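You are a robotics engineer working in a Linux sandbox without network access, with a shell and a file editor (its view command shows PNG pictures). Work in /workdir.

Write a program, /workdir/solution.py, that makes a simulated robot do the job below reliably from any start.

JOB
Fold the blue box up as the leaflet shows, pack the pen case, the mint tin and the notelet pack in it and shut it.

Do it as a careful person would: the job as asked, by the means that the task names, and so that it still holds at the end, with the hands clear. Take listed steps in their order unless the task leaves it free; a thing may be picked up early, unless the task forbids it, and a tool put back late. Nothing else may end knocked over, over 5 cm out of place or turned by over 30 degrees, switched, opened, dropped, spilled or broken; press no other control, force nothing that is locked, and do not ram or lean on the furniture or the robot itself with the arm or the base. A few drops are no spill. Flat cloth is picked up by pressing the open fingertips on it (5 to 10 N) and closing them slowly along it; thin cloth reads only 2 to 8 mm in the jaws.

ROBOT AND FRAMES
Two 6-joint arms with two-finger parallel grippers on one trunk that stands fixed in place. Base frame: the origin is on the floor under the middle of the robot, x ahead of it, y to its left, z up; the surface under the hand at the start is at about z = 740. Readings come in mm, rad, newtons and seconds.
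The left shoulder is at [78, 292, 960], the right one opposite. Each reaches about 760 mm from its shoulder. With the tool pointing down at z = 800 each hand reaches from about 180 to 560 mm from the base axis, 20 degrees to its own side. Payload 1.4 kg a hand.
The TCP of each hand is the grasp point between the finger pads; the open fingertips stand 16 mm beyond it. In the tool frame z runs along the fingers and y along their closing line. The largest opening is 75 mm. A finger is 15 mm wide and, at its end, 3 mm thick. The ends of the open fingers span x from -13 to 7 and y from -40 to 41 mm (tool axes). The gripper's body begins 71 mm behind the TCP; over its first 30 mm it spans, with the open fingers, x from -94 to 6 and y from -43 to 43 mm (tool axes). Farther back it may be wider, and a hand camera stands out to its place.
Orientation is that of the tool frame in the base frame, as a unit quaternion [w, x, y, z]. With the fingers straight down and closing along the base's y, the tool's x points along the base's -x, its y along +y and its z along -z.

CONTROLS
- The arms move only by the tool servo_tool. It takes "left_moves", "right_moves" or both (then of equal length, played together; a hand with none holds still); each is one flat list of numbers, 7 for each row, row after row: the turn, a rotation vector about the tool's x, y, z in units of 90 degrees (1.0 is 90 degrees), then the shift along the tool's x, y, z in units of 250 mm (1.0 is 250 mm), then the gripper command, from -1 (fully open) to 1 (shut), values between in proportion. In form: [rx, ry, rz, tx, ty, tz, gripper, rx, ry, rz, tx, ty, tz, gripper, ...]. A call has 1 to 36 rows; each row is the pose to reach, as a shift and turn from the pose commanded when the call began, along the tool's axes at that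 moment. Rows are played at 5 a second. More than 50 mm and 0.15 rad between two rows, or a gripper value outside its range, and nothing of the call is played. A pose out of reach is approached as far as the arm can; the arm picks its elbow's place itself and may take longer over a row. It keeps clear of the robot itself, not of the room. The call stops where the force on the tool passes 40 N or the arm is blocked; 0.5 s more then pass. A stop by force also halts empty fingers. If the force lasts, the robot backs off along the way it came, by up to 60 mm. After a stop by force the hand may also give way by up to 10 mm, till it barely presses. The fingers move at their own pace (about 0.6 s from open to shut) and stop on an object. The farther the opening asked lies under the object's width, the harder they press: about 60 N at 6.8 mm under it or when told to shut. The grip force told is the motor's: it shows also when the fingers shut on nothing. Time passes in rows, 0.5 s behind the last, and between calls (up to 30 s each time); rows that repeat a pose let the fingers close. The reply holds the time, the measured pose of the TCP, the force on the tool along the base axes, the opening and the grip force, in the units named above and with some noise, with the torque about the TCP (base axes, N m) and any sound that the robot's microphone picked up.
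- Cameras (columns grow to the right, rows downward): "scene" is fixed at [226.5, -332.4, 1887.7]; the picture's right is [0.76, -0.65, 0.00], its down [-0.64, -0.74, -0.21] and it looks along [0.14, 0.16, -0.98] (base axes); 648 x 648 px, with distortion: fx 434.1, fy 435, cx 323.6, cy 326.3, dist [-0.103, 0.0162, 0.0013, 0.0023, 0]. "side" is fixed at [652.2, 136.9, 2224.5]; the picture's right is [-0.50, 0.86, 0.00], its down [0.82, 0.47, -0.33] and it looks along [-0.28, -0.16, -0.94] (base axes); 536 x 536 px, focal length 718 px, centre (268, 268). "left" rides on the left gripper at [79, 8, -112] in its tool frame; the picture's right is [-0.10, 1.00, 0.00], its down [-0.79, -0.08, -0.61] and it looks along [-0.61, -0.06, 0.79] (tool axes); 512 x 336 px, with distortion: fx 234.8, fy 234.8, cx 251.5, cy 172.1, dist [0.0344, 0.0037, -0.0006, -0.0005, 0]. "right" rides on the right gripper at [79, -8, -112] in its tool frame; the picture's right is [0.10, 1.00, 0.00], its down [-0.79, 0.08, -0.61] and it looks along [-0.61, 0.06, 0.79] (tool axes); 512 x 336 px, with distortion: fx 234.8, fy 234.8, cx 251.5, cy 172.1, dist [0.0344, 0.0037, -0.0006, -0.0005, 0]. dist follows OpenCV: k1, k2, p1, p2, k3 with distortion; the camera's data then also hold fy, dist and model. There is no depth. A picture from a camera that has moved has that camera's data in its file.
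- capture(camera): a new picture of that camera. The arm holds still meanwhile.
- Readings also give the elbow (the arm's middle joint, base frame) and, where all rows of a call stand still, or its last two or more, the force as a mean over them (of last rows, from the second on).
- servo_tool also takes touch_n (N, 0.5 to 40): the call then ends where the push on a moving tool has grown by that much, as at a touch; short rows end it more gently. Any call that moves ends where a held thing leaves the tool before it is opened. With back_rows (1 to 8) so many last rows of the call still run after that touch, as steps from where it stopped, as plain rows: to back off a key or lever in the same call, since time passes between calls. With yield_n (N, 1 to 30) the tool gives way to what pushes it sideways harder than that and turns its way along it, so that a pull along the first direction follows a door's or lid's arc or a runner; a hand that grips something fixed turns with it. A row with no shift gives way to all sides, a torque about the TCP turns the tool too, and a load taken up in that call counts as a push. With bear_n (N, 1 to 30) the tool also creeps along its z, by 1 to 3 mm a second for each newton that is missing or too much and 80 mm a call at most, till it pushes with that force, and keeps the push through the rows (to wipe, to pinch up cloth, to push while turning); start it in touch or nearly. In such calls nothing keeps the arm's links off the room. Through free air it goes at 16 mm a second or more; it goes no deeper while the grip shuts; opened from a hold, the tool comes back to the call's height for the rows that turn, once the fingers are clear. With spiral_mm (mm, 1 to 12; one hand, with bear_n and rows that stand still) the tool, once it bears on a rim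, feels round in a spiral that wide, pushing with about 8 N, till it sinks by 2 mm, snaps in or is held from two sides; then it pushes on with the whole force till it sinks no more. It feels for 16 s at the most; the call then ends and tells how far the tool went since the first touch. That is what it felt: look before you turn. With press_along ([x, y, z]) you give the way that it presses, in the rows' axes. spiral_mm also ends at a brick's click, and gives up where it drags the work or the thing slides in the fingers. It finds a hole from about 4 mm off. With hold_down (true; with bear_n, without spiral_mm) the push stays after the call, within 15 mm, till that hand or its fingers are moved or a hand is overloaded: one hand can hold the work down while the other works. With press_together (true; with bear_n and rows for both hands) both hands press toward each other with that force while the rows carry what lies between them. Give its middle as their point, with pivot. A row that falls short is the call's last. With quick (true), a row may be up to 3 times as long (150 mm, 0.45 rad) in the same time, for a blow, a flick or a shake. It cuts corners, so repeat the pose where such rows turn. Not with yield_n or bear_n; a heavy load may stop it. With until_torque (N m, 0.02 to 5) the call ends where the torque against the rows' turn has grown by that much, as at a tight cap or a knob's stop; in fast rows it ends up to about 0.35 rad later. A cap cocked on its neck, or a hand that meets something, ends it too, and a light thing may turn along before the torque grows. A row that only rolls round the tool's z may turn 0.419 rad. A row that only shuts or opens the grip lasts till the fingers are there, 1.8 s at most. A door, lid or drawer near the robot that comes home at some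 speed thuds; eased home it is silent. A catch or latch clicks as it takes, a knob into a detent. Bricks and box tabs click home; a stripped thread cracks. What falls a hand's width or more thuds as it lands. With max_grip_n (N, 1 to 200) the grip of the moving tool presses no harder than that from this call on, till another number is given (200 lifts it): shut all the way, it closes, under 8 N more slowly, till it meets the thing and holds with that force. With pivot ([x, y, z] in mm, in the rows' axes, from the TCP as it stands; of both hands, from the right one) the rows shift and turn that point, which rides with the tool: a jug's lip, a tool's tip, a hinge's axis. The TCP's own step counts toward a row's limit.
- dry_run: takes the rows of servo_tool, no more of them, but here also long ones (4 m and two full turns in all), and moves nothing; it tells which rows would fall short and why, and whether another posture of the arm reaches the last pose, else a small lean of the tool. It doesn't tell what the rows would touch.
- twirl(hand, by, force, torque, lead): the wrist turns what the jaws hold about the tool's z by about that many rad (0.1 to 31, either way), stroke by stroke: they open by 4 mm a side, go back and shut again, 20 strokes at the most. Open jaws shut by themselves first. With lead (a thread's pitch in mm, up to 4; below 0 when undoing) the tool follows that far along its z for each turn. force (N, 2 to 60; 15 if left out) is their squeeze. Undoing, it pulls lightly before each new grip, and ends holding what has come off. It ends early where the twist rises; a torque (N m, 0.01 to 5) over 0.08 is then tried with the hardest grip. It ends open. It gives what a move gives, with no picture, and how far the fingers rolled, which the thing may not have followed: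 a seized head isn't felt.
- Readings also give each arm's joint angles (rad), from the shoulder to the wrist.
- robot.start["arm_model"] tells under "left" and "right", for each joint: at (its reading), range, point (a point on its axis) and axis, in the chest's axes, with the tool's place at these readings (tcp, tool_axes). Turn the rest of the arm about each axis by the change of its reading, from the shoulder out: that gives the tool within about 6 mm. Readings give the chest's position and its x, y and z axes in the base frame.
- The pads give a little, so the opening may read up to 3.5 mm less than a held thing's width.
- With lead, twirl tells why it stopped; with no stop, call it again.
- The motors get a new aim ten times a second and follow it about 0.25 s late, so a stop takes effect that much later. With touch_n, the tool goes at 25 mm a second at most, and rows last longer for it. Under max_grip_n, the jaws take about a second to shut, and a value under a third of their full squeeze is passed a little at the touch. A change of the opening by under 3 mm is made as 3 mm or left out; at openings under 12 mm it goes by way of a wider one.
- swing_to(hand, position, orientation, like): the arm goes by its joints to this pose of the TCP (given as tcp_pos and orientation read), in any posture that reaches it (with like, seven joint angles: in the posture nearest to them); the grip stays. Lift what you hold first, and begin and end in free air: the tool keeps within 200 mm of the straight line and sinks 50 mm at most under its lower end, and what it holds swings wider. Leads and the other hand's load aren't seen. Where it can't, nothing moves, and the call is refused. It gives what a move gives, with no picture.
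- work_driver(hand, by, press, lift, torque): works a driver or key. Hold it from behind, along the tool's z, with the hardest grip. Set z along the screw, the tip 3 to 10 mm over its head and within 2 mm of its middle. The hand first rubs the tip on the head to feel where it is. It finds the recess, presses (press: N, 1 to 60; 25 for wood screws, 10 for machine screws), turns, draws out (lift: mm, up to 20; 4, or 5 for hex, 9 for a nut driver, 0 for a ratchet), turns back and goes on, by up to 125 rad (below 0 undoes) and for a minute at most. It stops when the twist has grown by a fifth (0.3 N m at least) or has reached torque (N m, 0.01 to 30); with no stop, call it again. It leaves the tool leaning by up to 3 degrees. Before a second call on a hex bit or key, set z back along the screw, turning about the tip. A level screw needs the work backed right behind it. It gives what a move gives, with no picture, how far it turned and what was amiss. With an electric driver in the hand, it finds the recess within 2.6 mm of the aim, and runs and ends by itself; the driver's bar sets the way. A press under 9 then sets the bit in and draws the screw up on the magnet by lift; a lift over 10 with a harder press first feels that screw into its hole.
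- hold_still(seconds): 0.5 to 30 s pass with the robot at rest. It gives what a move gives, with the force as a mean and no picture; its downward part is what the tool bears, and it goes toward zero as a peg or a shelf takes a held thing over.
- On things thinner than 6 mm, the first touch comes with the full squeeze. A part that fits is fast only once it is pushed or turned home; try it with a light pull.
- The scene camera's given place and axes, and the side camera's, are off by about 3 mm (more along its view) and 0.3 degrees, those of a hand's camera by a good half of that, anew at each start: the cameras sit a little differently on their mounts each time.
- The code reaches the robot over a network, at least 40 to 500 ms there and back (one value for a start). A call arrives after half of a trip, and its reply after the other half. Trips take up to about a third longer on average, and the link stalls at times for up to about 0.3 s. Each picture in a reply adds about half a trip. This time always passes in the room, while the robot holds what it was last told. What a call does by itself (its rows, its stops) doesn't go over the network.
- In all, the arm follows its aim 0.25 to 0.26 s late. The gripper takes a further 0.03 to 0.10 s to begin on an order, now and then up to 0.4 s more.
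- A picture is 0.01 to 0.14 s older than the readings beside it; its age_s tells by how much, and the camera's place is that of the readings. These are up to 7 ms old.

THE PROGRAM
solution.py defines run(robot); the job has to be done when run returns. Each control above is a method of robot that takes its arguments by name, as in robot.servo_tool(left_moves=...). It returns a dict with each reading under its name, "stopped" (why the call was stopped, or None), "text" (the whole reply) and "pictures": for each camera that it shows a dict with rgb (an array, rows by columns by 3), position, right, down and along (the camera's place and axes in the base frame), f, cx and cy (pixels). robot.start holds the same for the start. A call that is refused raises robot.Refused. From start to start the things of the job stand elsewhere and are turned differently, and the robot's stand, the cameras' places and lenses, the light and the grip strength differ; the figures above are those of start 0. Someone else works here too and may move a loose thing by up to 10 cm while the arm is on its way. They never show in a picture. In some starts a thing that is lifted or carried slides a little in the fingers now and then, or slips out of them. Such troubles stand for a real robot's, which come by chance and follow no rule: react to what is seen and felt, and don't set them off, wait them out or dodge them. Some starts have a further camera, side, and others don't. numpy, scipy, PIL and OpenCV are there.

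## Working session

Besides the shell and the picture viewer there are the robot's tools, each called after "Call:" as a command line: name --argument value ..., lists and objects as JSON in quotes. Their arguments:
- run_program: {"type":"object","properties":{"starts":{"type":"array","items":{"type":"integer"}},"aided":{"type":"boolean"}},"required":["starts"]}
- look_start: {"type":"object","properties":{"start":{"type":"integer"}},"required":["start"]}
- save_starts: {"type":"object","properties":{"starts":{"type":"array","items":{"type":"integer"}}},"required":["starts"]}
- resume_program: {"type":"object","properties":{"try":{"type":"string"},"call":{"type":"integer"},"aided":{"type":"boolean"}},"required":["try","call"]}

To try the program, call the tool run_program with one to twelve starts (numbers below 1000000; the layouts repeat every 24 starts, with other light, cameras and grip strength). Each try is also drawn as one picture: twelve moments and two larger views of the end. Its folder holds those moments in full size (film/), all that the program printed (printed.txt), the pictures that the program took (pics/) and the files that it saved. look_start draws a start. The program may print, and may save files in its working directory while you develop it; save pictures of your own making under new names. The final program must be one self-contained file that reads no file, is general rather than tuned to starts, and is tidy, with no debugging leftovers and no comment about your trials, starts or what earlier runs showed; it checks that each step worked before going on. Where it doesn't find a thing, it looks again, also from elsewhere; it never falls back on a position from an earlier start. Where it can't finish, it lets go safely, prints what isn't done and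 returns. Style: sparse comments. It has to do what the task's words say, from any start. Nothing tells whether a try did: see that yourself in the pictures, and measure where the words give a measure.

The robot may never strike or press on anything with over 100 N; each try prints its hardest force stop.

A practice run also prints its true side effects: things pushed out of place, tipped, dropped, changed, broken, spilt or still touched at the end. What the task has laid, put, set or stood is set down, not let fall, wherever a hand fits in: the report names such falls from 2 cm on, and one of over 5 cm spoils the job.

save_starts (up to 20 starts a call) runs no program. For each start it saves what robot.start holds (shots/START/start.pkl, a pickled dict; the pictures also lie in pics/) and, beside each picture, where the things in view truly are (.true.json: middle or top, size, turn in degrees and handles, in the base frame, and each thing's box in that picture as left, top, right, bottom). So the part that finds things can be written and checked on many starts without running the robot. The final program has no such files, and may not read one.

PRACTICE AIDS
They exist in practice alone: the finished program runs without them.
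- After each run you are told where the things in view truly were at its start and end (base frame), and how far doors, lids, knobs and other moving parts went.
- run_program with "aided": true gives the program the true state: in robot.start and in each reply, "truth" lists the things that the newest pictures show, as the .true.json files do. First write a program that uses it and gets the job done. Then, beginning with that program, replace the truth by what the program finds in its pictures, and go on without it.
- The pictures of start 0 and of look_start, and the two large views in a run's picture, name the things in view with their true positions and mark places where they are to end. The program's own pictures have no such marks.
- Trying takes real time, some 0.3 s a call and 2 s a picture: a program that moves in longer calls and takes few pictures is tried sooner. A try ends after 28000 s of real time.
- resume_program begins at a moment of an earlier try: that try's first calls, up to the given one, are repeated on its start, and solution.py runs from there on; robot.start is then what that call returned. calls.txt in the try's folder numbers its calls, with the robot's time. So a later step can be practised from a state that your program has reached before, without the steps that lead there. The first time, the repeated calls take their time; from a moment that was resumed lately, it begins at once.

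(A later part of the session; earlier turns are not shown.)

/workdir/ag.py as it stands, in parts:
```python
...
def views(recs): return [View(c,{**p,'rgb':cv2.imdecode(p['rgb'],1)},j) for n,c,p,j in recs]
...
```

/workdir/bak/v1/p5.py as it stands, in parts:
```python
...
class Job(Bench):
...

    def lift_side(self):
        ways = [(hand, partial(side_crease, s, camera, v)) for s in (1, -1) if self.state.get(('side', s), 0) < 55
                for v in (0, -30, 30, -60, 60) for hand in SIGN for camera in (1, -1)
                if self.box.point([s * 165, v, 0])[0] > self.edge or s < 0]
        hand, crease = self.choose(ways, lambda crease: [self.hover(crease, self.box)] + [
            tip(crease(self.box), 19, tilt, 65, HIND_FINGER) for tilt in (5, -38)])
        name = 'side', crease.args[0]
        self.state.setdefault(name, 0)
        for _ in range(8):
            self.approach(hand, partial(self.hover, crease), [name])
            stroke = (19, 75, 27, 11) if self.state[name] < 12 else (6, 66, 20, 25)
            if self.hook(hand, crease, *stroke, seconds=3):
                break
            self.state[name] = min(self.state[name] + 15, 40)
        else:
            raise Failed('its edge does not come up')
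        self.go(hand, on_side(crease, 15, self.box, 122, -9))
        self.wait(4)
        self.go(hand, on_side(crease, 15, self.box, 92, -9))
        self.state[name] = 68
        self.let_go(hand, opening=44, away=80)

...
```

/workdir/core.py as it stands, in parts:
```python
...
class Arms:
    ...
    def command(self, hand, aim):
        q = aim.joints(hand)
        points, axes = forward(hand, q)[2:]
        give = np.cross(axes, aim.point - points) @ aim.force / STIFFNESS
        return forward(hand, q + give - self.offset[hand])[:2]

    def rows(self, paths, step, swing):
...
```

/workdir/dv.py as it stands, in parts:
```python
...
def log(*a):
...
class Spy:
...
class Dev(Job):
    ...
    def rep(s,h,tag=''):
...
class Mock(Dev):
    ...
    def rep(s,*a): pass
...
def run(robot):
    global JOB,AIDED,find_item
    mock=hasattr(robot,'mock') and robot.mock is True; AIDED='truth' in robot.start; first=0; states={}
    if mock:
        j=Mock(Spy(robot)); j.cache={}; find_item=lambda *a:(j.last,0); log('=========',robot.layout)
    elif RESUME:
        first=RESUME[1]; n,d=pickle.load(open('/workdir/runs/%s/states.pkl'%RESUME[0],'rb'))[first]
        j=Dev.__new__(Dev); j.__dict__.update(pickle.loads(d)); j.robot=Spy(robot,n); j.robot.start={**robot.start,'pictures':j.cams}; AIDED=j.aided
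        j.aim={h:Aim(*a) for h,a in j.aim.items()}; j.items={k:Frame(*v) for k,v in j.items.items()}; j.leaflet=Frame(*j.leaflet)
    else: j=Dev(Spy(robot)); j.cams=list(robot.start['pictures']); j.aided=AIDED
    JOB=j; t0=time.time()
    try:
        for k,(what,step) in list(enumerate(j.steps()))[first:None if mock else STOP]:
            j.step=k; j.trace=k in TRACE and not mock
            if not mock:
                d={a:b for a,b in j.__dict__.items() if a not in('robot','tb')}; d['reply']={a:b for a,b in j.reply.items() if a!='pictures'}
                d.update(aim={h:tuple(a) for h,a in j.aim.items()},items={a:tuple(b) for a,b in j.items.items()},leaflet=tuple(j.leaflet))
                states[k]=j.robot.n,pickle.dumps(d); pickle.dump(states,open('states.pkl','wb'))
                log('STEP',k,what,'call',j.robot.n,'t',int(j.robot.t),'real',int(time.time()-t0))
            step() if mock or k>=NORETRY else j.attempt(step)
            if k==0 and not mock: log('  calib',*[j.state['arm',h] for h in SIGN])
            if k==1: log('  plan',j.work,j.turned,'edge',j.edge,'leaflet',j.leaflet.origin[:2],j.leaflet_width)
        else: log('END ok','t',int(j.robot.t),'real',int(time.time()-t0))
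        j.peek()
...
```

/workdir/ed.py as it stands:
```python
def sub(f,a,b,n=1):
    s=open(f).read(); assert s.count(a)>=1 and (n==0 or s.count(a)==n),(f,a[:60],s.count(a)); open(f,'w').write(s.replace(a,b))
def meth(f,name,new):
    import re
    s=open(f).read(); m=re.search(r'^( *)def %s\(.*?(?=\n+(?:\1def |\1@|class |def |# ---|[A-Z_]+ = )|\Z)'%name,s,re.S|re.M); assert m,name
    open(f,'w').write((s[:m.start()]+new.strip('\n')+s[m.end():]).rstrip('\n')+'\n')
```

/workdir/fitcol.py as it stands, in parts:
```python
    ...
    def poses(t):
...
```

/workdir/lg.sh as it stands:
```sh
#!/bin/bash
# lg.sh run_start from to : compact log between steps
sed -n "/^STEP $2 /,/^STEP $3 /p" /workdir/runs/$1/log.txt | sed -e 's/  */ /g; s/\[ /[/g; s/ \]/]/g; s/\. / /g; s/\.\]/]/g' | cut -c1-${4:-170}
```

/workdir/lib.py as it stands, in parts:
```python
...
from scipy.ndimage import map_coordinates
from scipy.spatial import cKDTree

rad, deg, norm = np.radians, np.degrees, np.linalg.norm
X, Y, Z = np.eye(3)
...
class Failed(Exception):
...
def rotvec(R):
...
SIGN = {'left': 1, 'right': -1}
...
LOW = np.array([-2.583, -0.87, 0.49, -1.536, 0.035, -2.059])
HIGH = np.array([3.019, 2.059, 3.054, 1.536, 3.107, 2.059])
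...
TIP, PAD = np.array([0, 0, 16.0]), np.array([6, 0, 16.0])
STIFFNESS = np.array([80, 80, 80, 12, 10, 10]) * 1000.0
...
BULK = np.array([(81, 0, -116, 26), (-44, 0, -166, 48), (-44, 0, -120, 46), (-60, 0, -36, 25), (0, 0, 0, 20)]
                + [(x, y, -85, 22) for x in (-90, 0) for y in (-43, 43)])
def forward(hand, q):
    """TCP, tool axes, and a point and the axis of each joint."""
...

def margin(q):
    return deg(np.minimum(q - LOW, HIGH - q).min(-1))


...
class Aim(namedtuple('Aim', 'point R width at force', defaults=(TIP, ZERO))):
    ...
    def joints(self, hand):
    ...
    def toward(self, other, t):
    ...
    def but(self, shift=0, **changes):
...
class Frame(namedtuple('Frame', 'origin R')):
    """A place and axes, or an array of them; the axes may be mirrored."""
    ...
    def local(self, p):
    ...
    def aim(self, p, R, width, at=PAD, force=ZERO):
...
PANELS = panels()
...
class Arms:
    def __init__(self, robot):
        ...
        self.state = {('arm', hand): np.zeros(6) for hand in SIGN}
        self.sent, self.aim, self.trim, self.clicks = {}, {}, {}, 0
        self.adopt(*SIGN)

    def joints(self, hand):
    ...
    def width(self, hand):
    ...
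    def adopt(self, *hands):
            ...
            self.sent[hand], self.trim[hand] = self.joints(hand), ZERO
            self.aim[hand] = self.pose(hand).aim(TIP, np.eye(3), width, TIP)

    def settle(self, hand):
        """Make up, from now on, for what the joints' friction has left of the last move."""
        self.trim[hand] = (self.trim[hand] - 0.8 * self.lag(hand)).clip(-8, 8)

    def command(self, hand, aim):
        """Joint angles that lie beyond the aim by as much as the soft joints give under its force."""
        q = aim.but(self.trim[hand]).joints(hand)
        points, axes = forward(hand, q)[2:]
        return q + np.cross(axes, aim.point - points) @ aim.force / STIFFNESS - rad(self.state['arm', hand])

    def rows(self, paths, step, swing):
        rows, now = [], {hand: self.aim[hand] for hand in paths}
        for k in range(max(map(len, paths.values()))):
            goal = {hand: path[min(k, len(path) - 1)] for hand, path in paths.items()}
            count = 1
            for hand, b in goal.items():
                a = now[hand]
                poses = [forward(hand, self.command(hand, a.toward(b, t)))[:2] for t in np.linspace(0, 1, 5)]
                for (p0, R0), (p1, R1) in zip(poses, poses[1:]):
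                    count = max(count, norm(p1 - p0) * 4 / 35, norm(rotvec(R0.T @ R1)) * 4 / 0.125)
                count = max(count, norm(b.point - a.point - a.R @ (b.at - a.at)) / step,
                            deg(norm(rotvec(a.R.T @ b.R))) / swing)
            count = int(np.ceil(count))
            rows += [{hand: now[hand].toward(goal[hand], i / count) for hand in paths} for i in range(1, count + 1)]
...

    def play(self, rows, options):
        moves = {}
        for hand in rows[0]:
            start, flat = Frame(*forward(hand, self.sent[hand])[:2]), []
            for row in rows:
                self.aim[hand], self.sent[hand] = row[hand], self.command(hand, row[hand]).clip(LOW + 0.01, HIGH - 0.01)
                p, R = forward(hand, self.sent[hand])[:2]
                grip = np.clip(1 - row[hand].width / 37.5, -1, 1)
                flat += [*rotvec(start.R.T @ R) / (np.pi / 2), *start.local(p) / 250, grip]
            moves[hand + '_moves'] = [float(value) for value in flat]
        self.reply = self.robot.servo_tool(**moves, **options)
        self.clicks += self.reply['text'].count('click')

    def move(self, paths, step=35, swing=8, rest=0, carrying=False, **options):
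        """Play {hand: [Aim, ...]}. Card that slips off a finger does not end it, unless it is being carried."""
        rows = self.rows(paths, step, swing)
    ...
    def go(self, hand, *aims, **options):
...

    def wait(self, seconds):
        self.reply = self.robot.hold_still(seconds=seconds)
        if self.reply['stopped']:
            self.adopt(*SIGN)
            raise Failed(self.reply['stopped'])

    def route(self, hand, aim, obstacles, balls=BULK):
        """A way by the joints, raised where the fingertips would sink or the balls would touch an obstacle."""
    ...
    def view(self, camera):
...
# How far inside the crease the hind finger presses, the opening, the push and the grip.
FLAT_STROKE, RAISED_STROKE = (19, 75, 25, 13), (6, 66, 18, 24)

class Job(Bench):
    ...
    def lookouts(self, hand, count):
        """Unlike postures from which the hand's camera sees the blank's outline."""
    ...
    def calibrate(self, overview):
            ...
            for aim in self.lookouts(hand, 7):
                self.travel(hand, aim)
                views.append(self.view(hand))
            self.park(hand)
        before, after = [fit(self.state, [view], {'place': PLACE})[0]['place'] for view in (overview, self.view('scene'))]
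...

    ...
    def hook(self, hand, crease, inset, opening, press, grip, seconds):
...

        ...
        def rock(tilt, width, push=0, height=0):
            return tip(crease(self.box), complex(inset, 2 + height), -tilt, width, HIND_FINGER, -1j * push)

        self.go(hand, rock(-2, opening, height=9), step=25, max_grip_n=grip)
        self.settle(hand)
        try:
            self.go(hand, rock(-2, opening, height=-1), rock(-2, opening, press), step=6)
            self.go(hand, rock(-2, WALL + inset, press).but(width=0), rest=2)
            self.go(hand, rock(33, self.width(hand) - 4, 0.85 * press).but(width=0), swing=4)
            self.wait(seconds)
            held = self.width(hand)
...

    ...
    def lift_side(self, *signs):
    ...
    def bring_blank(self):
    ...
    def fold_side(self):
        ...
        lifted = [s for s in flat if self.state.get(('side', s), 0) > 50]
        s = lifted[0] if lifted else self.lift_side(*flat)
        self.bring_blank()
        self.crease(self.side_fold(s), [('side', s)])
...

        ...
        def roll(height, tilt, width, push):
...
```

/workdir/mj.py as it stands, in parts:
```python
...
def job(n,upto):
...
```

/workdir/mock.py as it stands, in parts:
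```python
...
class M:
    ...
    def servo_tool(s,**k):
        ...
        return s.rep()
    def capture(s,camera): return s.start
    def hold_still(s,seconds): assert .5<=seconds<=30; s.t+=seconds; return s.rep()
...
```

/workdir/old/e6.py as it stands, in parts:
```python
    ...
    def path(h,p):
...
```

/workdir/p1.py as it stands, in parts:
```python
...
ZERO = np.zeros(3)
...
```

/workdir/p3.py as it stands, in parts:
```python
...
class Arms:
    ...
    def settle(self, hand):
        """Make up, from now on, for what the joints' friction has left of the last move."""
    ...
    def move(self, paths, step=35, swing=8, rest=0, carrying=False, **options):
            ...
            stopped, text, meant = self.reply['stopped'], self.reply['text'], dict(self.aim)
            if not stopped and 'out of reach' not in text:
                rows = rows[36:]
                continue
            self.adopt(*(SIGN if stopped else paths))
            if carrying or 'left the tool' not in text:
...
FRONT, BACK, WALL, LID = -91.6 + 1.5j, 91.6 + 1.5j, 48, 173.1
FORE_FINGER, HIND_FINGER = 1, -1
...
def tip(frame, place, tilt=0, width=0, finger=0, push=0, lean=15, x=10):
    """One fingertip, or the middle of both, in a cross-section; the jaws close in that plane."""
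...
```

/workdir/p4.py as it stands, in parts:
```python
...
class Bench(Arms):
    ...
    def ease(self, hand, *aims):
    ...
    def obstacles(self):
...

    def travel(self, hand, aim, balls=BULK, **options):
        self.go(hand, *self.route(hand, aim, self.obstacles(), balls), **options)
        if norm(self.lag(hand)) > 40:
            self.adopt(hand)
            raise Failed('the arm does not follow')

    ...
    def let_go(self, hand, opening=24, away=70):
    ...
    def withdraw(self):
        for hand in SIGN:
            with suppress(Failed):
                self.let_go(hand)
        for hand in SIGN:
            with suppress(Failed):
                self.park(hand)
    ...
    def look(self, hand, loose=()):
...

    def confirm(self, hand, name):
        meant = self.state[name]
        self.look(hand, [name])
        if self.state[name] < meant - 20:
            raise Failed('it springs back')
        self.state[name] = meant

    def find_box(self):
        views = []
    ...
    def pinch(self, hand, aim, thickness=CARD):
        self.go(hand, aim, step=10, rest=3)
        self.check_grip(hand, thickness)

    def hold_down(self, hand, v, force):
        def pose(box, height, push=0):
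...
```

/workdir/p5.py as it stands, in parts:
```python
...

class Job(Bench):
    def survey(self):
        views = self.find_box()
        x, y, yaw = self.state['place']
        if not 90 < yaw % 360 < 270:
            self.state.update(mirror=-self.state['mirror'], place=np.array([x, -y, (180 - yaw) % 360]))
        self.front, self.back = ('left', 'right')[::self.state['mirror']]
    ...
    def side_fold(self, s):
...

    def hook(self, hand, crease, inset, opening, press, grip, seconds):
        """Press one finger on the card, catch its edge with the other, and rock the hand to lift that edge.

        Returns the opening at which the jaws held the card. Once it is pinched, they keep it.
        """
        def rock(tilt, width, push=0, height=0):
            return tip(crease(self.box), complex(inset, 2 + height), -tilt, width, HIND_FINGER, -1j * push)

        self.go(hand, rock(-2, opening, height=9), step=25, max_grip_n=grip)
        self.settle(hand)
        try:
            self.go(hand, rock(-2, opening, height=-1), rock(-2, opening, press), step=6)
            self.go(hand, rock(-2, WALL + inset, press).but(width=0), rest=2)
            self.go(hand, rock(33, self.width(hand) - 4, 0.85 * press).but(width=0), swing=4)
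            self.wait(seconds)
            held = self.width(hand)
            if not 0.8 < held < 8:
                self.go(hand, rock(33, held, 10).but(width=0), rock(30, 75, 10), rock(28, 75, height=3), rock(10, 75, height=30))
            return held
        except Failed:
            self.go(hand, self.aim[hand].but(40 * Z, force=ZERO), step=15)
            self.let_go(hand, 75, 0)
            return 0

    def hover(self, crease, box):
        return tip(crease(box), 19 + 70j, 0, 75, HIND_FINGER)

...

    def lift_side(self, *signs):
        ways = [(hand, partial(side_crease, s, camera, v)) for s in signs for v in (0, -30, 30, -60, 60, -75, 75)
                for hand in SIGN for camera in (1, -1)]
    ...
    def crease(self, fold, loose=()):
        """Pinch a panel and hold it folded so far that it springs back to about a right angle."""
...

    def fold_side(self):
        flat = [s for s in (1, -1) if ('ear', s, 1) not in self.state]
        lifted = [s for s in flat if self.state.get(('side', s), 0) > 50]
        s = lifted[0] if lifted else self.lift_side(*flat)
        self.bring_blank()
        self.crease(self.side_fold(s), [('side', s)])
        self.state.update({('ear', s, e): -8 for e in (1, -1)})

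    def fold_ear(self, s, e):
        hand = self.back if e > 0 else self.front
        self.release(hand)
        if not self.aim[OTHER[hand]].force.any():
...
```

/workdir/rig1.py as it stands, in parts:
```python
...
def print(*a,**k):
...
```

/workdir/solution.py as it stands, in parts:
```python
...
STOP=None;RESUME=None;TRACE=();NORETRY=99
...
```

```bash
cd /workdir && grep -E "calib|plan|STEP|FAILED|GAVE|CRASH" runs/045_start[059]/log.txt | cut -c10-190; ./lg.sh 045_start9 5 6 110 | grep -E "true|look|!!" | head -50; tail -25 runs/045_start5/log.txt | cut -c1-170
```

```text
start0/log.txt:STEP 0 find the box call 0 t 0 real 0
start0/log.txt:  calib [-0.5  0.   0.2  0.6 -0.3  0.6] [ 0.1 -0.2  0.3 -0.7 -0.2  0.7]
start0/log.txt:STEP 1 find the things call 35 t 71 real 85
start0/log.txt:  plan [390  10 176] [440 110 150] edge 157.5 leaflet [645.6 -43.8] 246.8
start0/log.txt:STEP 2 set the pen case aside call 43 t 80 real 100
start0/log.txt:STEP 3 set the mint tin aside call 43 t 80 real 100
start0/log.txt:STEP 4 set the notelet pack aside call 58 t 100 real 129
start0/log.txt:STEP 5 fold a side up call 73 t 120 real 155
start0/log.txt:STEP 6 fold the other side up call 159 t 253 real 356
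start0/log.txt:STEP 7 fold an ear in call 269 t 419 real 614
start0/log.txt:FAILED 283 the fingers do not hold it ['fold_ear', 'crease', 'pinch', 'check_grip']
start0/log.txt:FAILED 310 the fingers do not hold it ['fold_ear', 'crease', 'pinch', 'check_grip']
start0/log.txt:FAILED 337 the fingers do not hold it ['fold_ear', 'crease', 'pinch', 'check_grip']
start0/log.txt:GAVE UP 7 364 the fingers do not hold it ['attempt', 'fold_ear', 'crease', 'pinch', 'check_grip']
start5/log.txt:STEP 0 find the box call 0 t 0 real 0
start5/log.txt:FAILED 28 the arm fell short ['survey', 'calibrate', 'travel', 'go', 'move', 'move']
start5/log.txt:FAILED 68 the arm fell short ['survey', 'calibrate', 'travel', 'go', 'move', 'move']
start5/log.txt:FAILED 108 the arm fell short ['survey', 'calibrate', 'travel', 'go', 'move', 'move']
start5/log.txt:GAVE UP 0 148 the arm fell short ['attempt', 'survey', 'calibrate', 'travel', 'go', 'move', 'move']
start9/log.txt:STEP 0 find the box call 0 t 0 real 0
start9/log.txt:  calib [ 1.  -0.5 -0.   1.2  0.6  1.9] [-0.8  0.1  0.2  2.   0.3 -2.9]
start9/log.txt:STEP 1 find the things call 35 t 67 real 80
start9/log.txt:  plan [390  10 176] [440 110 150] edge 257.5 leaflet [694.1 -65.5] 245.0
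start9/log.txt:STEP 2 set the pen case aside call 41 t 76 real 95
start9/log.txt:STEP 3 set the mint tin aside call 41 t 76 real 96
start9/log.txt:STEP 4 set the notelet pack aside call 56 t 95 real 124
start9/log.txt:STEP 5 fold a side up call 71 t 115 real 150
start9/log.txt:FAILED 168 its edge does not come up ['fold_side', 'lift_side']
start9/log.txt:FAILED 190 no hand reaches it ['fold_side', 'lift_side', 'choose']
start9/log.txt:STEP 6 fold the other side up call 307 t 451 real 656
start9/log.txt:FAILED 346 a pose is out of reach ['fold_side', 'lift_side', 'hook', 'go', 'move', 'move']
start9/log.txt:CRASH 6 "solution.py", line 1354, in move
 look 0.95 75 [490.4 140.2 187.8] err [-9.5 8.2 0.3]
 true 83 [488.8 140.6 188.1]
 look 0.96 87 [496 142 186.4] err [-9 8.2 0.5]
 true 95 [492 142.6 186.9]
 look 0.96 99 [492 142.8 186.9] err [-9 7.9 0.6]
 true 107 [490.6 143 187.2]
 look 0.96 111 [497.8 143 186] err [-9.5 7.9 0.4]
 true 119 [495 143.2 186.2]
 look 0.96 123 [501 143.8 185] err [-9.4 8.1 0.5]
 true 131 [499.4 144 185.3]
 look 0.96 135 [505 144.2 184.2] err [-8.9 8.1 0.4]
 true 143 [501 144.8 185]
 look 0.96 147 [501 144.8 185] err [-8.8 8.1 0.4]
 true 155 [495.2 145.8 185.9]
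 look 0.96 159 [495.2 146 186] err [-8.9 7.8 0.3]
 true 167 [493 146.2 186.2]
 true 170 [499 146 185.2]
 look 0.99 180 [499 145.9 185.1] err [-8.8 8.5 0.4] s+=0(7)
 look 0.96 184 [499 146 185.2] err [-8.1 8.1 0.5] s+=0(7)
 true 192 [439 91 186.4]
 look 0.98 201 [439 90.9 186.3] err [-8.4 7.6 0.5] s+=0(6)
 look 0.98 205 [439 91 186.4] err [-9.3 6.9 0.4] s+=0(6)
 true 213 [433 90.8 186.9]
 look 0.98 217 [433.2 90.8 186.9] err [-8.8 7.2 0.4] s+=0(7)
 !! 221 ['stopped in row 1 (right hand): the force on the tool passed its limit at 40 N (the readings are from
 look 0.98 227 [432 91 187] err [-8.4 7.8 0.6] s+=0(5)
 true 235 [429.6 91 187.2] s+=16
 look 0.97 239 [430.6 91 187.2] err [-9.7 7.3 0.5]
 true 247 [429.2 91 187.1] s+=55
 look 0.97 251 [431.4 91 187.2] err [-9.3 7.3 0.4] s+=28
 !! 255 ['stopped in row 3 (right hand): the force on the tool passed its limit at 40 N (the readings are from
 look 0.97 261 [434 92.2 186.9] err [-8.8 7.6 0.5]
 true 269 [431.4 92 187.2] s+=118
 true 273 [436.2 92.4 187.5]
 look 0.97 278 [438.6 95 187.8] err [-8.4 7.9 0.3] s+=68
 look 0.85 282 [438.6 95 187.8] err [-7.8 8.5 0.1] s+=68(62)
 look 0.96 291 [400 10.2 176.3] err [-6.8 7.9 0.3] s+=68(64)
 look 0.88 295 [400 10.2 176.3] err [-7.7 7.9 0.4]
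 true 303 [412 15.4 176.2] s+=143 e++=-16 e+-=-15
 look 0.94 307 [404.6 11.4 175.4] err [-8 8.1 0.4] s+=85 e++=-4 e+-=-2
STEP 0 find the box call 0 t 0 real 0
   look 0.98 4 [517.1 111.6 159. ] err [ 3.5  3.2 -0.4]
  !! 28 ["right hand out of reach, approached as far as the arm can: row 7 (row 7: the arm would meet the robot's body; short by 3.0 mm and 0.052 rad)"]
FAILED 28 the arm fell short ['survey', 'calibrate', 'travel', 'go', 'move', 'move']
       true 30 [517.  111.6 159. ]
   look 0.98 40 [517.1 111.6 159. ] err [ 3.5  3.1 -0.4]
   look 0.98 44 [517.1 111.6 159. ] err [ 3.5  3.2 -0.4]
  !! 68 ["right hand out of reach, approached as far as the arm can: row 6 (row 6: the arm would meet the robot's body; short by 3.0 mm and 0.07 rad)"]
FAILED 68 the arm fell short ['survey', 'calibrate', 'travel', 'go', 'move', 'move']
       true 70 [517.  111.6 159. ]
   look 0.98 80 [517.1 111.6 159. ] err [ 3.5  3.1 -0.4]
   look 0.98 84 [517.1 111.6 159. ] err [ 3.5  3.1 -0.4]
  !! 108 ["right hand out of reach, approached as far as the arm can: row 6 (row 6: the arm would meet the robot's body; short by 3.0 mm and 0.07 rad)"]
FAILED 108 the arm fell short ['survey', 'calibrate', 'travel', 'go', 'move', 'move']
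       true 110 [517.  111.6 159. ]
   look 0.98 120 [517.1 111.6 159. ] err [ 3.5  3.  -0.4]
   look 0.98 124 [517.1 111.6 159. ] err [ 3.5  3.1 -0.4]
  !! 148 ["right hand out of reach, approached as far as the arm can: row 6 (row 6: the arm would meet the robot's body; short by 4.0 mm and 0.087 rad)"]
GAVE UP 0 148 the arm fell short ['attempt', 'survey', 'calibrate', 'travel', 'go', 'move', 'move']
       true 150 [517.  111.6 159. ]
```

```bash
cd /workdir && python3 - <<'E'
from ed import *
meth('p3.py','play','''
    def play(self, rows, options):
        moves = {}
        for hand in rows[0]:
            start, flat = Frame(*forward(hand, self.sent[hand])[:2]), []
            for row in rows:
                last, q = self.sent[hand], self.command(hand, row[hand])
                self.aim[hand], self.sent[hand] = row[hand], last + (q - last) / max(stride(hand, last, q) / 1.1, 1)
                p, R = forward(hand, self.sent[hand])[:2]
                grip = np.clip(1 - row[hand].width / 37.5, -1, 1)
                flat += [*rotvec(start.R.T @ R) / (np.pi / 2), *start.local(p) / 250, grip]
            moves[hand + '_moves'] = [float(value) for value in flat]
        self.reply = self.robot.servo_tool(**moves, **options)
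        self.clicks += self.reply['text'].count('click')
''')
sub('p3.py','''        return q + np.cross(axes, aim.point - points) @ aim.force / STIFFNESS - rad(self.state['arm', hand])
''','''        give = np.cross(axes, aim.point - points) @ aim.force / STIFFNESS
        return (q + give - rad(self.state['arm', hand])).clip(LOW + 0.01, HIGH - 0.01)
''')
sub('p3.py','''                poses = [forward(hand, self.command(hand, a.toward(b, t)))[:2] for t in np.linspace(0, 1, 5)]
                for (p0, R0), (p1, R1) in zip(poses, poses[1:]):
                    count = max(count, norm(p1 - p0) * 4 / 35, norm(rotvec(R0.T @ R1)) * 4 / 0.125)
                count = max(count, norm(b.point - a.point - a.R @ (b.at - a.at)) / step,
                            deg(norm(rotvec(a.R.T @ b.R))) / swing)
''','''                q = [self.command(hand, a.toward(b, t)) for t in np.linspace(0, 1, 5)]
                count = max(count, *[4 * stride(hand, *pair) for pair in zip(q, q[1:])],
                            norm(b.point - a.point - a.R @ (b.at - a.at)) / step, deg(norm(rotvec(a.R.T @ b.R))) / swing)
''')
sub('p1.py','''def margin(q):''','''def stride(hand, qa, qb):
    """The step between two postures, in rows."""
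    (pa, Ra, *_), (pb, Rb, *_) = forward(hand, qa), forward(hand, qb)
    return max(norm(pb - pa) / 35, norm(rotvec(Ra.T @ Rb)) / 0.125)


def margin(q):''')
sub('p3.py','''            self.aim[hand] = self.pose(hand).aim(TIP, np.eye(3), width, TIP)
''','''            self.aim[hand] = self.pose(hand).aim(TIP, np.eye(3), width, TIP)
            self.adrift.add(hand)

    def anchor(self, hand):
        """Rows count from the commanded pose, which a stop leaves only roughly known: name it outright."""
        if hand in self.adrift:
            p, R = forward(hand, self.sent[hand])[:2]
            with suppress(self.robot.Refused):
                self.heed(self.robot.swing_to(hand=hand, position=p.tolist(), like=np.insert(self.sent[hand], 2, 0).tolist(),
                                              orientation=np.roll(Rotation.from_matrix(R).as_quat(), 1).tolist()))
                self.adrift.remove(hand)

    def heed(self, reply):
        self.reply = reply
        if reply['stopped']:
            self.adopt(*SIGN)
            raise Failed(reply['stopped'])
''')
meth('p3.py','wait','''
    def wait(self, seconds):
        self.heed(self.robot.hold_still(seconds=seconds))
''')
sub('p3.py','self.sent, self.aim, self.trim, self.clicks = {}, {}, {}, 0','self.sent, self.aim, self.trim, self.adrift, self.clicks = {}, {}, {}, set(), 0')
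sub('p1.py','from scipy.spatial import cKDTree\n','from scipy.spatial import cKDTree\nfrom scipy.spatial.transform import Rotation\n')
meth('p4.py','travel','''
    def travel(self, hand, aim, balls=BULK, **options):
        self.go(hand, *self.route(hand, aim, self.obstacles(), balls), **options)
        self.anchor(hand)
''')
sub('p4.py','''        self.go(hand, aim, step=10, rest=3)
''','''        self.go(hand, aim, step=10, rest=3)
        if self.width(hand) > thickness + 0.5:
            self.wait(1)
''')
sub('p5.py','''                self.travel(hand, aim)
                views.append(self.view(hand))
''','''                with suppress(Failed):
                    self.travel(hand, aim)
                views.append(self.view(hand))
''')
sub('p5.py','''        s = lifted[0] if lifted else self.lift_side(*flat)
''','''        if len(flat) == 1:
            self.bring_blank()
        s = lifted[0] if lifted else self.lift_side(*flat)
''')
sub('p5.py','HIND_FINGER, -1j * push)\n\n        self.go(hand, rock(-2','HIND_FINGER, (0.25 - 1j) * push)\n\n        self.go(hand, rock(-2')
sub('p5.py','rock(-2,','rock(-6,',0)
sub('p5.py','(19, 75, 25, 13)','(19, 75, 25, 15)')
sub('p5.py','height=9), step=25','height=12), step=25')
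sub('p5.py','height=-1), rock','height=1), rock')
sub('p5.py','''            self.go(hand, rock(33, self.width(hand) - 4, 0.85 * press).but(width=0), swing=4)
''','''            self.go(hand, *[rock(t, self.width(hand) - 4*(t+6)/39, press*(1-(t+6)/260)).but(width=0) for t in (0,5,10,15,21,33)], swing=4)
''')
sub('dv.py',"j.robot=Spy(robot,n);","j.__dict__.setdefault('adrift',set()); j.robot=Spy(robot,n);")
E
./mk.sh 'STOP=7;TRACE=(5,6);NORETRY=11;RESUME=("045_start9",5)'; python3 - <<'E'
import sys; sys.path.insert(0,'/workdir')
from lib import *
import ed
ed.sub('mock.py',"    def capture(","    def swing_to(s,**k): return s.rep()\n    def capture(")
import mj
np.set_printoptions(precision=0,suppress=True)
j=mj.job(5,1)
for a in j.lookouts('right',7): print(a.point,deg(a.joints('right')),a.ease('right'))
E
sed -n 20,28p runs/045_start5/calls.txt
```

```text
[ 384.2 -200.8  840.1] [ 19.   20.  108.8  52.   80.  -94.9] 23.078665575998915
[574.6 -57.8 879.6] [ 26.8  45.4  65.1  44.1  81.3 -87.3] 30.713667595906887
[330.6 -43.4 921.2] [ 63.8  25.4  94.6  58.5 124.7 -44.9] 29.518330435795946
[ 243.2 -220.7  879.6] [ 46.3 -27.3 148.5  39.1 108.5 -28. ] 22.526064536159158
[ 396.7 -193.3  921.2] [ -4.4  13.2 111.4  45.8  56.4  59. ] 42.16175235429886
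[527.4  74.2 857.8] [27.9 55.7 60.  37.7 66.8 94. ] 23.956954138367717
[369.4 -83.4 879.6] [ 35.7   4.4 124.1  28.9 104.8 101.2] 16.790303974998988
20 46.1 s servo_tool
21 46.3 s capture
22 49.4 s servo_tool
23 49.5 s capture
24 52.4 s servo_tool
25 52.6 s capture
26 55.4 s servo_tool
27 55.6 s capture
28 57.8 s servo_tool
```

```bash
cd /workdir && cat runs/*/log.txt | grep -o "hand out of reach[^]]*" | sed 's/[0-9.]* mm and [0-9.]* rad/X/' | sed 's/approached as far as the arm can//' | sort | uniq | shuf -n 14 --random-source=p1.py | cut -c1-200
```

```text
hand out of reach, : row 4 (row 4: the arm would meet the robot's body; short by X)"
hand out of reach, : row 4 (row 4: the arm would meet the other arm; short by X)'
hand out of reach, : row 6 (row 6: the arm would meet the robot's body; short by X)"
hand out of reach, : row 3 (row 3: the arm would meet the robot's body; short by X)"
hand out of reach, : row 2 (row 2: the arm would meet the other arm; short by X)', 'stopped in row 3 (right hand): the arm was blocked (hand on something outside); the commanded pose is now the measur
hand out of reach, : row 7 (row 7: the arm would meet the robot's body; short by X)"
hand out of reach, : row 1 (row 1: the arm would meet the robot's body; short by X)"
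hand out of reach, : row 2 (row 2: the arm would meet the other arm; short by X)'
hand out of reach, : row 5 (row 5: the arm would meet the robot's body; short by X)"
hand out of reach, : row 8 (row 8: the arm would meet the other arm; short by X)', 'the right forearm leant on something, up to 5 N'
hand out of reach, : row 6 (row 6: the arm would meet the other arm; short by X)'
hand out of reach, : row 17 (row 17: joint 4 at its end (1 is at the shoulder); short by X)'
hand out of reach, : row 1 (row 1: the arm would meet the other arm; short by X)'
hand out of reach, : row 7 (row 7: the arm would meet the other arm; short by X)'
```

Call:
resume_program --try "045_start9" --call 71 --aided true

```text
start 9: the program ran to its end; ended at 716 s after 700 calls; force stops 0; side effects: none; picture: runs/046_start9/film.png
truly, at the start (base frame, mm): blue box middle [490.0, -140.0, 741.0], turned -8.0 degrees; pen case middle [364.0, -404.0, 750.0], turned -27.0 degrees; blue box inside top [491.0, -139.0, 743.0], turned -8.0 degrees; mint tin middle [471.0, 363.0, 750.0], turned 0.0 degrees; notelet pack middle [483.0, 280.0, 749.0], turned 98.0 degrees; blue box left side middle [371.0, -124.0, 741.0], turned to 0.0 degrees (shut 90.0, open 0.0); blue box left lid wing middle [412.0, 102.0, 741.0], turned to 0.0 degrees (shut 90.0, open 0.0); blue box left back ear middle [387.0, -10.0, 741.0], turned to 0.0 degrees (shut 90.0, open 0.0); blue box left front ear middle [355.0, -241.0, 741.0], turned to -0.0 degrees (shut 90.0, open 0.0); blue box front wall middle [475.0, -255.0, 741.0], turned to -0.0 degrees (shut 90.0, open 0.0); blue box back wall middle [506.0, -26.0, 741.0], turned to -0.0 degrees (shut 90.0, open 0.0); blue box lid middle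 [521.0, 84.0, 741.0], turned to 0.0 degrees (shut 90.0, open 0.0); blue box wall top middle [471.0, -282.0, 741.0], turned to -0.0 degrees (shut 90.0, open 0.0); blue box inner wall middle [467.0, -309.0, 741.0], turned to 0.0 degrees (shut 90.0, open 0.0); blue box lid flap middle [535.0, 189.0, 741.0], turned to 0.0 degrees (shut 90.0, open 0.0); blue box right side middle [610.0, -157.0, 741.0], turned to 0.0 degrees (shut 90.0, open 0.0)
truly, at the end (base frame, mm): blue box middle [405.0, -8.0, 741.0], turned 6.0 degrees; pen case middle [364.0, -404.0, 750.0], turned -27.0 degrees; blue box inside top [405.0, -6.0, 743.0], turned 6.0 degrees; mint tin middle [484.0, 404.0, 750.0], turned -30.0 degrees; notelet pack middle [345.0, 419.0, 749.0], turned 151.0 degrees; blue box right side middle [502.0, 3.0, 766.0], turned to 87.5 degrees (shut 90.0, open 0.0); blue box right back ear middle [496.0, 117.0, 765.0], turned to -14.9 degrees (shut 90.0, open 0.0); blue box right front ear middle [522.0, -112.0, 765.0], turned to -15.0 degrees (shut 90.0, open 0.0); blue box back wall middle [392.0, 107.0, 741.0], turned to 0.0 degrees (shut 90.0, open 0.0); blue box front wall middle [418.0, -123.0, 742.0], turned to 0.1 degrees (shut 90.0, open 0.0); blue box wall top middle [421.0, -150.0, 742.0], turned to -0.0 degrees (shut 90.0, open 0.0); blue box left side middle [307.0, -19.0, 766.0], turned to 84.7 degrees (shut 90.0, open 0.0); blue box inner wall middle [424.0, -177.0, 742.0], turned to -0.0 degrees (shut 90.0, open 0.0); blue box right lid wing middle [489.0, 232.0, 742.0], turned to 0.2 degrees (shut 90.0, open 0.0); blue box left back ear middle [291.0, 95.0, 765.0], turned to -6.0 degrees (shut 90.0, open 0.0); blue box left front ear middle [317.0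, -136.0, 765.0], turned to -5.7 degrees (shut 90.0, open 0.0)
truly, parts that move: blue box left side turns from 90 (shut) to 0 (open) degrees: 0 at the start, 0 to 143.8 on the way, 84.7 at the end; blue box left lid wing turns from 90 (shut) to 0 (open) degrees: 0 at the start, 0 to 0.9 on the way, 0.9 at the end; blue box left back ear turns from 90 (shut) to 0 (open) degrees: 0 at the start, -17.7 to 0 on the way, -6 at the end; blue box left front ear turns from 90 (shut) to 0 (open) degrees: -0 at the start, -17.3 to 1.4 on the way, -5.7 at the end; blue box front wall turns from 90 (shut) to 0 (open) degrees: -0 at the start, -0 to 0.7 on the way, 0.1 at the end; blue box back wall turns from 90 (shut) to 0 (open) degrees: -0 at the start, -0.6 to 1.3 on the way, 0 at the end; blue box lid turns from 90 (shut) to 0 (open) degrees: 0 at the start, -0.2 to 0.1 on the way, -0 at the end; blue box wall top turns from 90 (shut) to 0 (open) degrees: -0 at the start, -0 to -0 on the way, -0 at the end
```

```bash
cd /workdir && cat > hk.py <<'E'
# compact view of hook strokes: width/grip:true angle
import sys,re
for run in sys.argv[1:]:
    ang={}; line=''; inh=False
    for l in open('runs/%s/log.txt'%run):
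        for k,v in re.findall(r' (s[+-]|top)=(-?\d+)',l): ang[k]=v; ang['last']=v
        if 'look' in l or l.startswith('STEP'):
            if line: print(line,'->',ang.get('last'),re.findall(r'\[[^]]*\]',l)[:1]); line=''
            if l.startswith('STEP'): ang['last']=0
        elif ' hook ' in l:
            m=re.search(r'w ([\d.]+) (\d+)',l); w=float(m[1])
            if not line: line=run[-7:]+' '+l.split()[0]
            inh=w<73 and not 65<w<67 or int(m[2])>0
            if inh: line+=' %.0f/%s'%(w,m[2])
        elif 'true' in l and line and inh: line+=':%s'%ang.get('last')
        elif '!!' in l and line: line+=' STOP'
E
python3 hk.py 046_start9; grep -E "FAILED|!!" runs/046_start9/log.txt | cut -c1-150; ./lg.sh 046_start9 5 6 | sed -n 3,22p
```

```text
_start9 77 53/8:0 47/15:6 47/14:11 47/12:17 46/10:21 19/0:5 0/19:5:5 0/19:5 -> 5 ['[493.  139.2 186.9]']
_start9 126 53/4:5 46/9:11 46/15:16 46/13:21 46/12:26 45/10:32 44/10:45:45 41/10:42 -> 22 ['[504.4 142.6 187. ]']
_start9 175 68/0:22 65/0:22 40/19:15 40/19:22 40/20:27 39/19:33 38/19:38 37/20:45 32/19:60:60 26/18:67 -> 32 ['[510.6 144.  187.2]']
_start9 224 39/12:26 38/21:33 37/18:38 35/20:45 32/19:52 28/17:64 STOP 2/20:118:118:118:118:89 -> 69 ['[521.4 144.  186.6]']
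_start9 354 59/6:1 57/15:7 57/13:13 57/11:19 STOP 24/0:6 -> 6 ['[416.    5.2 175. ]']
_start9 386 58/10:6 55/13:12 54/11:19 54/9:24 STOP 16/0:10 -> 10 ['[421.8   5.  174.7]']
_start9 458 62/4:86 57/14:17 56/11:23 55/10:30 STOP 20/0:14 -> 14 ['[407.8   0.4 174.8]']
_start9 506 61/5:14 55/12:21 55/9:27 54/10:33 STOP 20/0:16 -> 16 ['[410.2   1.  174.7]']
_start9 538 58/8:16 56/11:24 55/8:30 53/10:36 STOP 9/0:19 -> 19 ['[413.4   1.  174.6]']
_start9 570 42/18:17 40/20:24 40/20:29 40/19:34 40/20:39 40/21:45 STOP 17/13:72 -> 34 ['[413.    1.6 174.3]']
_start9 608 49/4:34 2/28:87 2/27:92 2/27:97 2/28:101 2/28:107 3/25:117:117:117:119:93 -> 70 ['[408.   -0.  174.2]']
  !! 251 ['stopped in row 4 (right hand): the held thing left the tool; the commanded pose is now the measured one']
  !! 375 ['stopped in row 2 (left hand): the arm was blocked (hand on something outside); the commanded pose is now the measured one']
  !! 407 ['stopped in row 2 (left hand): the arm was blocked (hand on something outside); the commanded pose is now the measured one']
FAILED 417 a pose is out of reach ['fold_side', 'lift_side', 'hook', 'go', 'move', 'move']
  !! 479 ['stopped in row 2 (left hand): the arm was blocked (hand on something outside); the commanded pose is now the measured one']
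FAILED 489 a pose is out of reach ['fold_side', 'lift_side', 'hook', 'go', 'move', 'move']
  !! 527 ['stopped in row 2 (left hand): the arm was blocked (hand on something outside); the commanded pose is now the measured one']
  !! 559 ['stopped in row 2 (left hand): the arm was blocked (hand on something outside); the commanded pose is now the measured one']
  !! 597 ['stopped in row 4 (left hand): the arm was blocked (hand on something outside); the commanded pose is now the measured one']
FAILED 705 the box does not look as it should ['fold_side', 'crease', 'confirm', 'look']
 77 hook r at [85.1 -92.1 17.5] lag [-1.5 1.9 3.5] F [0 0 2] w 74.9 0
 true 79 [490.4 140.2 187.8]
 80 hook r at [87.3 -93.8 7.6] lag [0.8 0.2 4.6] F [1 -2 8] w 74.9 0
 true 82 [490.4 140.2 187.8]
 83 hook r at [89.4 -97.2 2.9] lag [2.8 -3.2 0.9] F [2 -1 28] w 74.9 0
 true 85 [490.4 140.2 187.8]
 86 hook r at [100.9 -97.9 -0.6] lag [14.3 -3.9 -2.6] F [5 1 34] w 52.9 8
 true 88 [486.4 141 188.4]
 89 hook r at [101.1 -97.6 -0.1] lag [19.4 -4.1 -2.1] F [8 0 25] w 47.2 15
 true 91 [486.2 140.4 188.1] s+=6
 92 hook r at [101.4 -97.9 -0.9] lag [19.5 -4.3 -2.9] F [9 1 24] w 47.2 14
 true 94 [486.4 140.4 188] s+=11
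 95 hook r at [101.3 -97.2 -0.6] lag [18.9 -3.7 -2.6] F [8 1 23] w 46.8 12
 true 97 [486.4 140.4 188] s+=17
 98 hook r at [101.6 -97.9 -0.8] lag [19.2 -4.5 -2.8] F [10 0 23] w 46.4 10
 true 100 [486.4 140.4 188] s+=21
 101 hook r at [89.3 -97.7 -5.2] lag [6.9 -4.2 -7.2] F [0 2 19] w 18.7 0
 true 103 [486 140.4 188.1] s+=5
 104 hook r at [82.1 -97.2 -12.3] lag [0.3 -3.6 -14.3] F [9 -2 17] w 0.0 19
 true 106 [485.8 140.4 188.1]
```

```bash
cd /workdir && python3 - <<'E'
from ed import *
meth('p5.py','hook','''
    def hook(self, hand, crease, inset, opening, press, grip, seconds):
        """Press one finger on the card, catch its edge with the other, and rock the hand to lift that edge.

        Returns the opening at which the jaws held the card. Once it is pinched, they keep it.
        """
        def rock(tilt, width, push=0, height=0):
            return tip(crease(self.box), complex(inset, 2 + height), -tilt, width, HIND_FINGER, (0.2 - 1j) * push)

        self.go(hand, rock(-4, opening, height=11), step=25, max_grip_n=grip)
        self.settle(hand)
        try:
            self.go(hand, rock(-4, opening), rock(-4, opening, press), step=6)
            self.go(hand, rock(-4, WALL + inset, press).but(width=0), rest=2)
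            self.go(hand, rock(7, self.width(hand) - 2, press).but(width=0), swing=4)
            self.go(hand, rock(33, self.width(hand) - 8, 0.8 * press).but(width=0), swing=4, max_grip_n=23)
            self.wait(seconds)
            held = self.width(hand)
            if not 0.8 < held < 8:
                self.go(hand, rock(33, held, 10).but(width=0), rock(30, 75, 10), rock(28, 75, height=3), rock(10, 75, height=30))
            return held
        except Failed:
            self.go(hand, self.aim[hand].but(40 * Z, force=ZERO), step=15)
            self.let_go(hand, 75, 0)
            return 0
''')
sub('p5.py','(19, 75, 25, 15)','(19, 75, 24, 14)')
meth('p1.py','margin','''
def margin(q):
    return deg(np.minimum((q - LOW) * [1, 1, 0.5, 1, 1, 1], HIGH - q).min(-1))
''')
meth('p4.py','confirm','''
    def confirm(self, hand, name):
        meant = self.state[name]
        self.look(hand, [key for key, (parent, *_) in PANELS.items() if name in (key, parent)])
        if self.state[name] < meant - 25:
            raise Failed('it springs back')
        self.state[name] = meant
''')
meth('p5.py','fold_side','''
    def fold_side(self):
        lifted = [s for s in self.open_sides if self.state.get(('side', s), 0) > 50]
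        if len(self.open_sides) == 1:
            self.bring_blank()
        s = lifted[0] if lifted else self.lift_side()
        self.bring_blank()
        self.state.update({('ear', s, e): -6 for e in (1, -1)})
        self.crease(self.side_fold(s), [('side', s)])
        self.open_sides.remove(s)
''')
sub('p5.py','def lift_side(self, *signs)','def lift_side(self)')
sub('p5.py','for s in signs for v','for s in self.open_sides for v')
sub('p5.py','''class Job(Bench):
''','''class Job(Bench):
    def __init__(self, robot):
        super().__init__(robot)
        self.open_sides = [1, -1]

''')
sub('p3.py','''            if not stopped and 'out of reach' not in text:
                rows = rows[36:]
                continue
''','''            short = [float(mm) for mm in re.findall(r'short by ([\\d.]+)', text)]
            if not stopped and max(short, default=0) < 12:
                self.adrift.update(paths if short else ())
                rows = rows[36:]
                continue
''')
sub('dv.py',"j.__dict__.setdefault('adrift',set());","j.__dict__.setdefault('adrift',set());j.__dict__.setdefault('open_sides',[1,-1]);")
E
./mk.sh ''; python3 mock.py all >/dev/null; grep -E "====|LOW|tight|GAVE|CRASH|drawn|plan" /tmp/mock/log.txt  | cut -c1-60 | sed 's/edge.*//' | tr '\n' ' ' | sed 's/=========/\n/g'; ./mk.sh 'TRACE=(12,13);NORETRY=11'
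```

```text
 0   plan [390  10 176] [440 110 150]  
 1   LOW 0 ['survey', 'find_box', 'park'] -0.8 4.5 left   plan [390  10 176] [440 110 150]  
 2   plan [390  10 176] [440 110 150]  
 3   plan [390  10 176] [440 110 150]  
 4   plan [390  10 176] [440 110 150]  
 5   plan [390  10 176] [440 110 150]    drawn 
 6   plan [390  10 176] [440 110 150]  
 7   plan [390  10 176] [440 110 150]  
 8   plan [370  10 184] [380 100 158]    LOW 3 ['put', 'travel', 'go'] -1.9 20.7 left   LOW 20 ['put', 'travel', 'go'] -0.3 14.1 left 
 9   plan [390  10 176] [440 110 150]    tight 5 5.6 right [1, -1, -75] 
 10   plan [390  10 176] [430 110 150]  
 11   plan [390  10 176] [440 110 150]  
 12   plan [410  10 172] [440 110 150]    drawn 
 13   plan [390  10 176] [440 110 150]  
 14   plan [390  10 176] [440 110 150]  
 15   plan [410  10 172] [440 110 150]    drawn 
 16   plan [390  10 176] [440 110 150]  
 17   plan [390  10 176] [440 110 150]  
 18   plan [390  10 176] [440 110 150]  
 19   plan [390  10 176] [430 110 150]  
 20   plan [360  10 176] [440 110 150]  
 21   plan [390  10 176] [440 110 150]  
 22   plan [390  10 176] [430 110 154]  
 23   plan [390  10 176] [440 110 150]  
```

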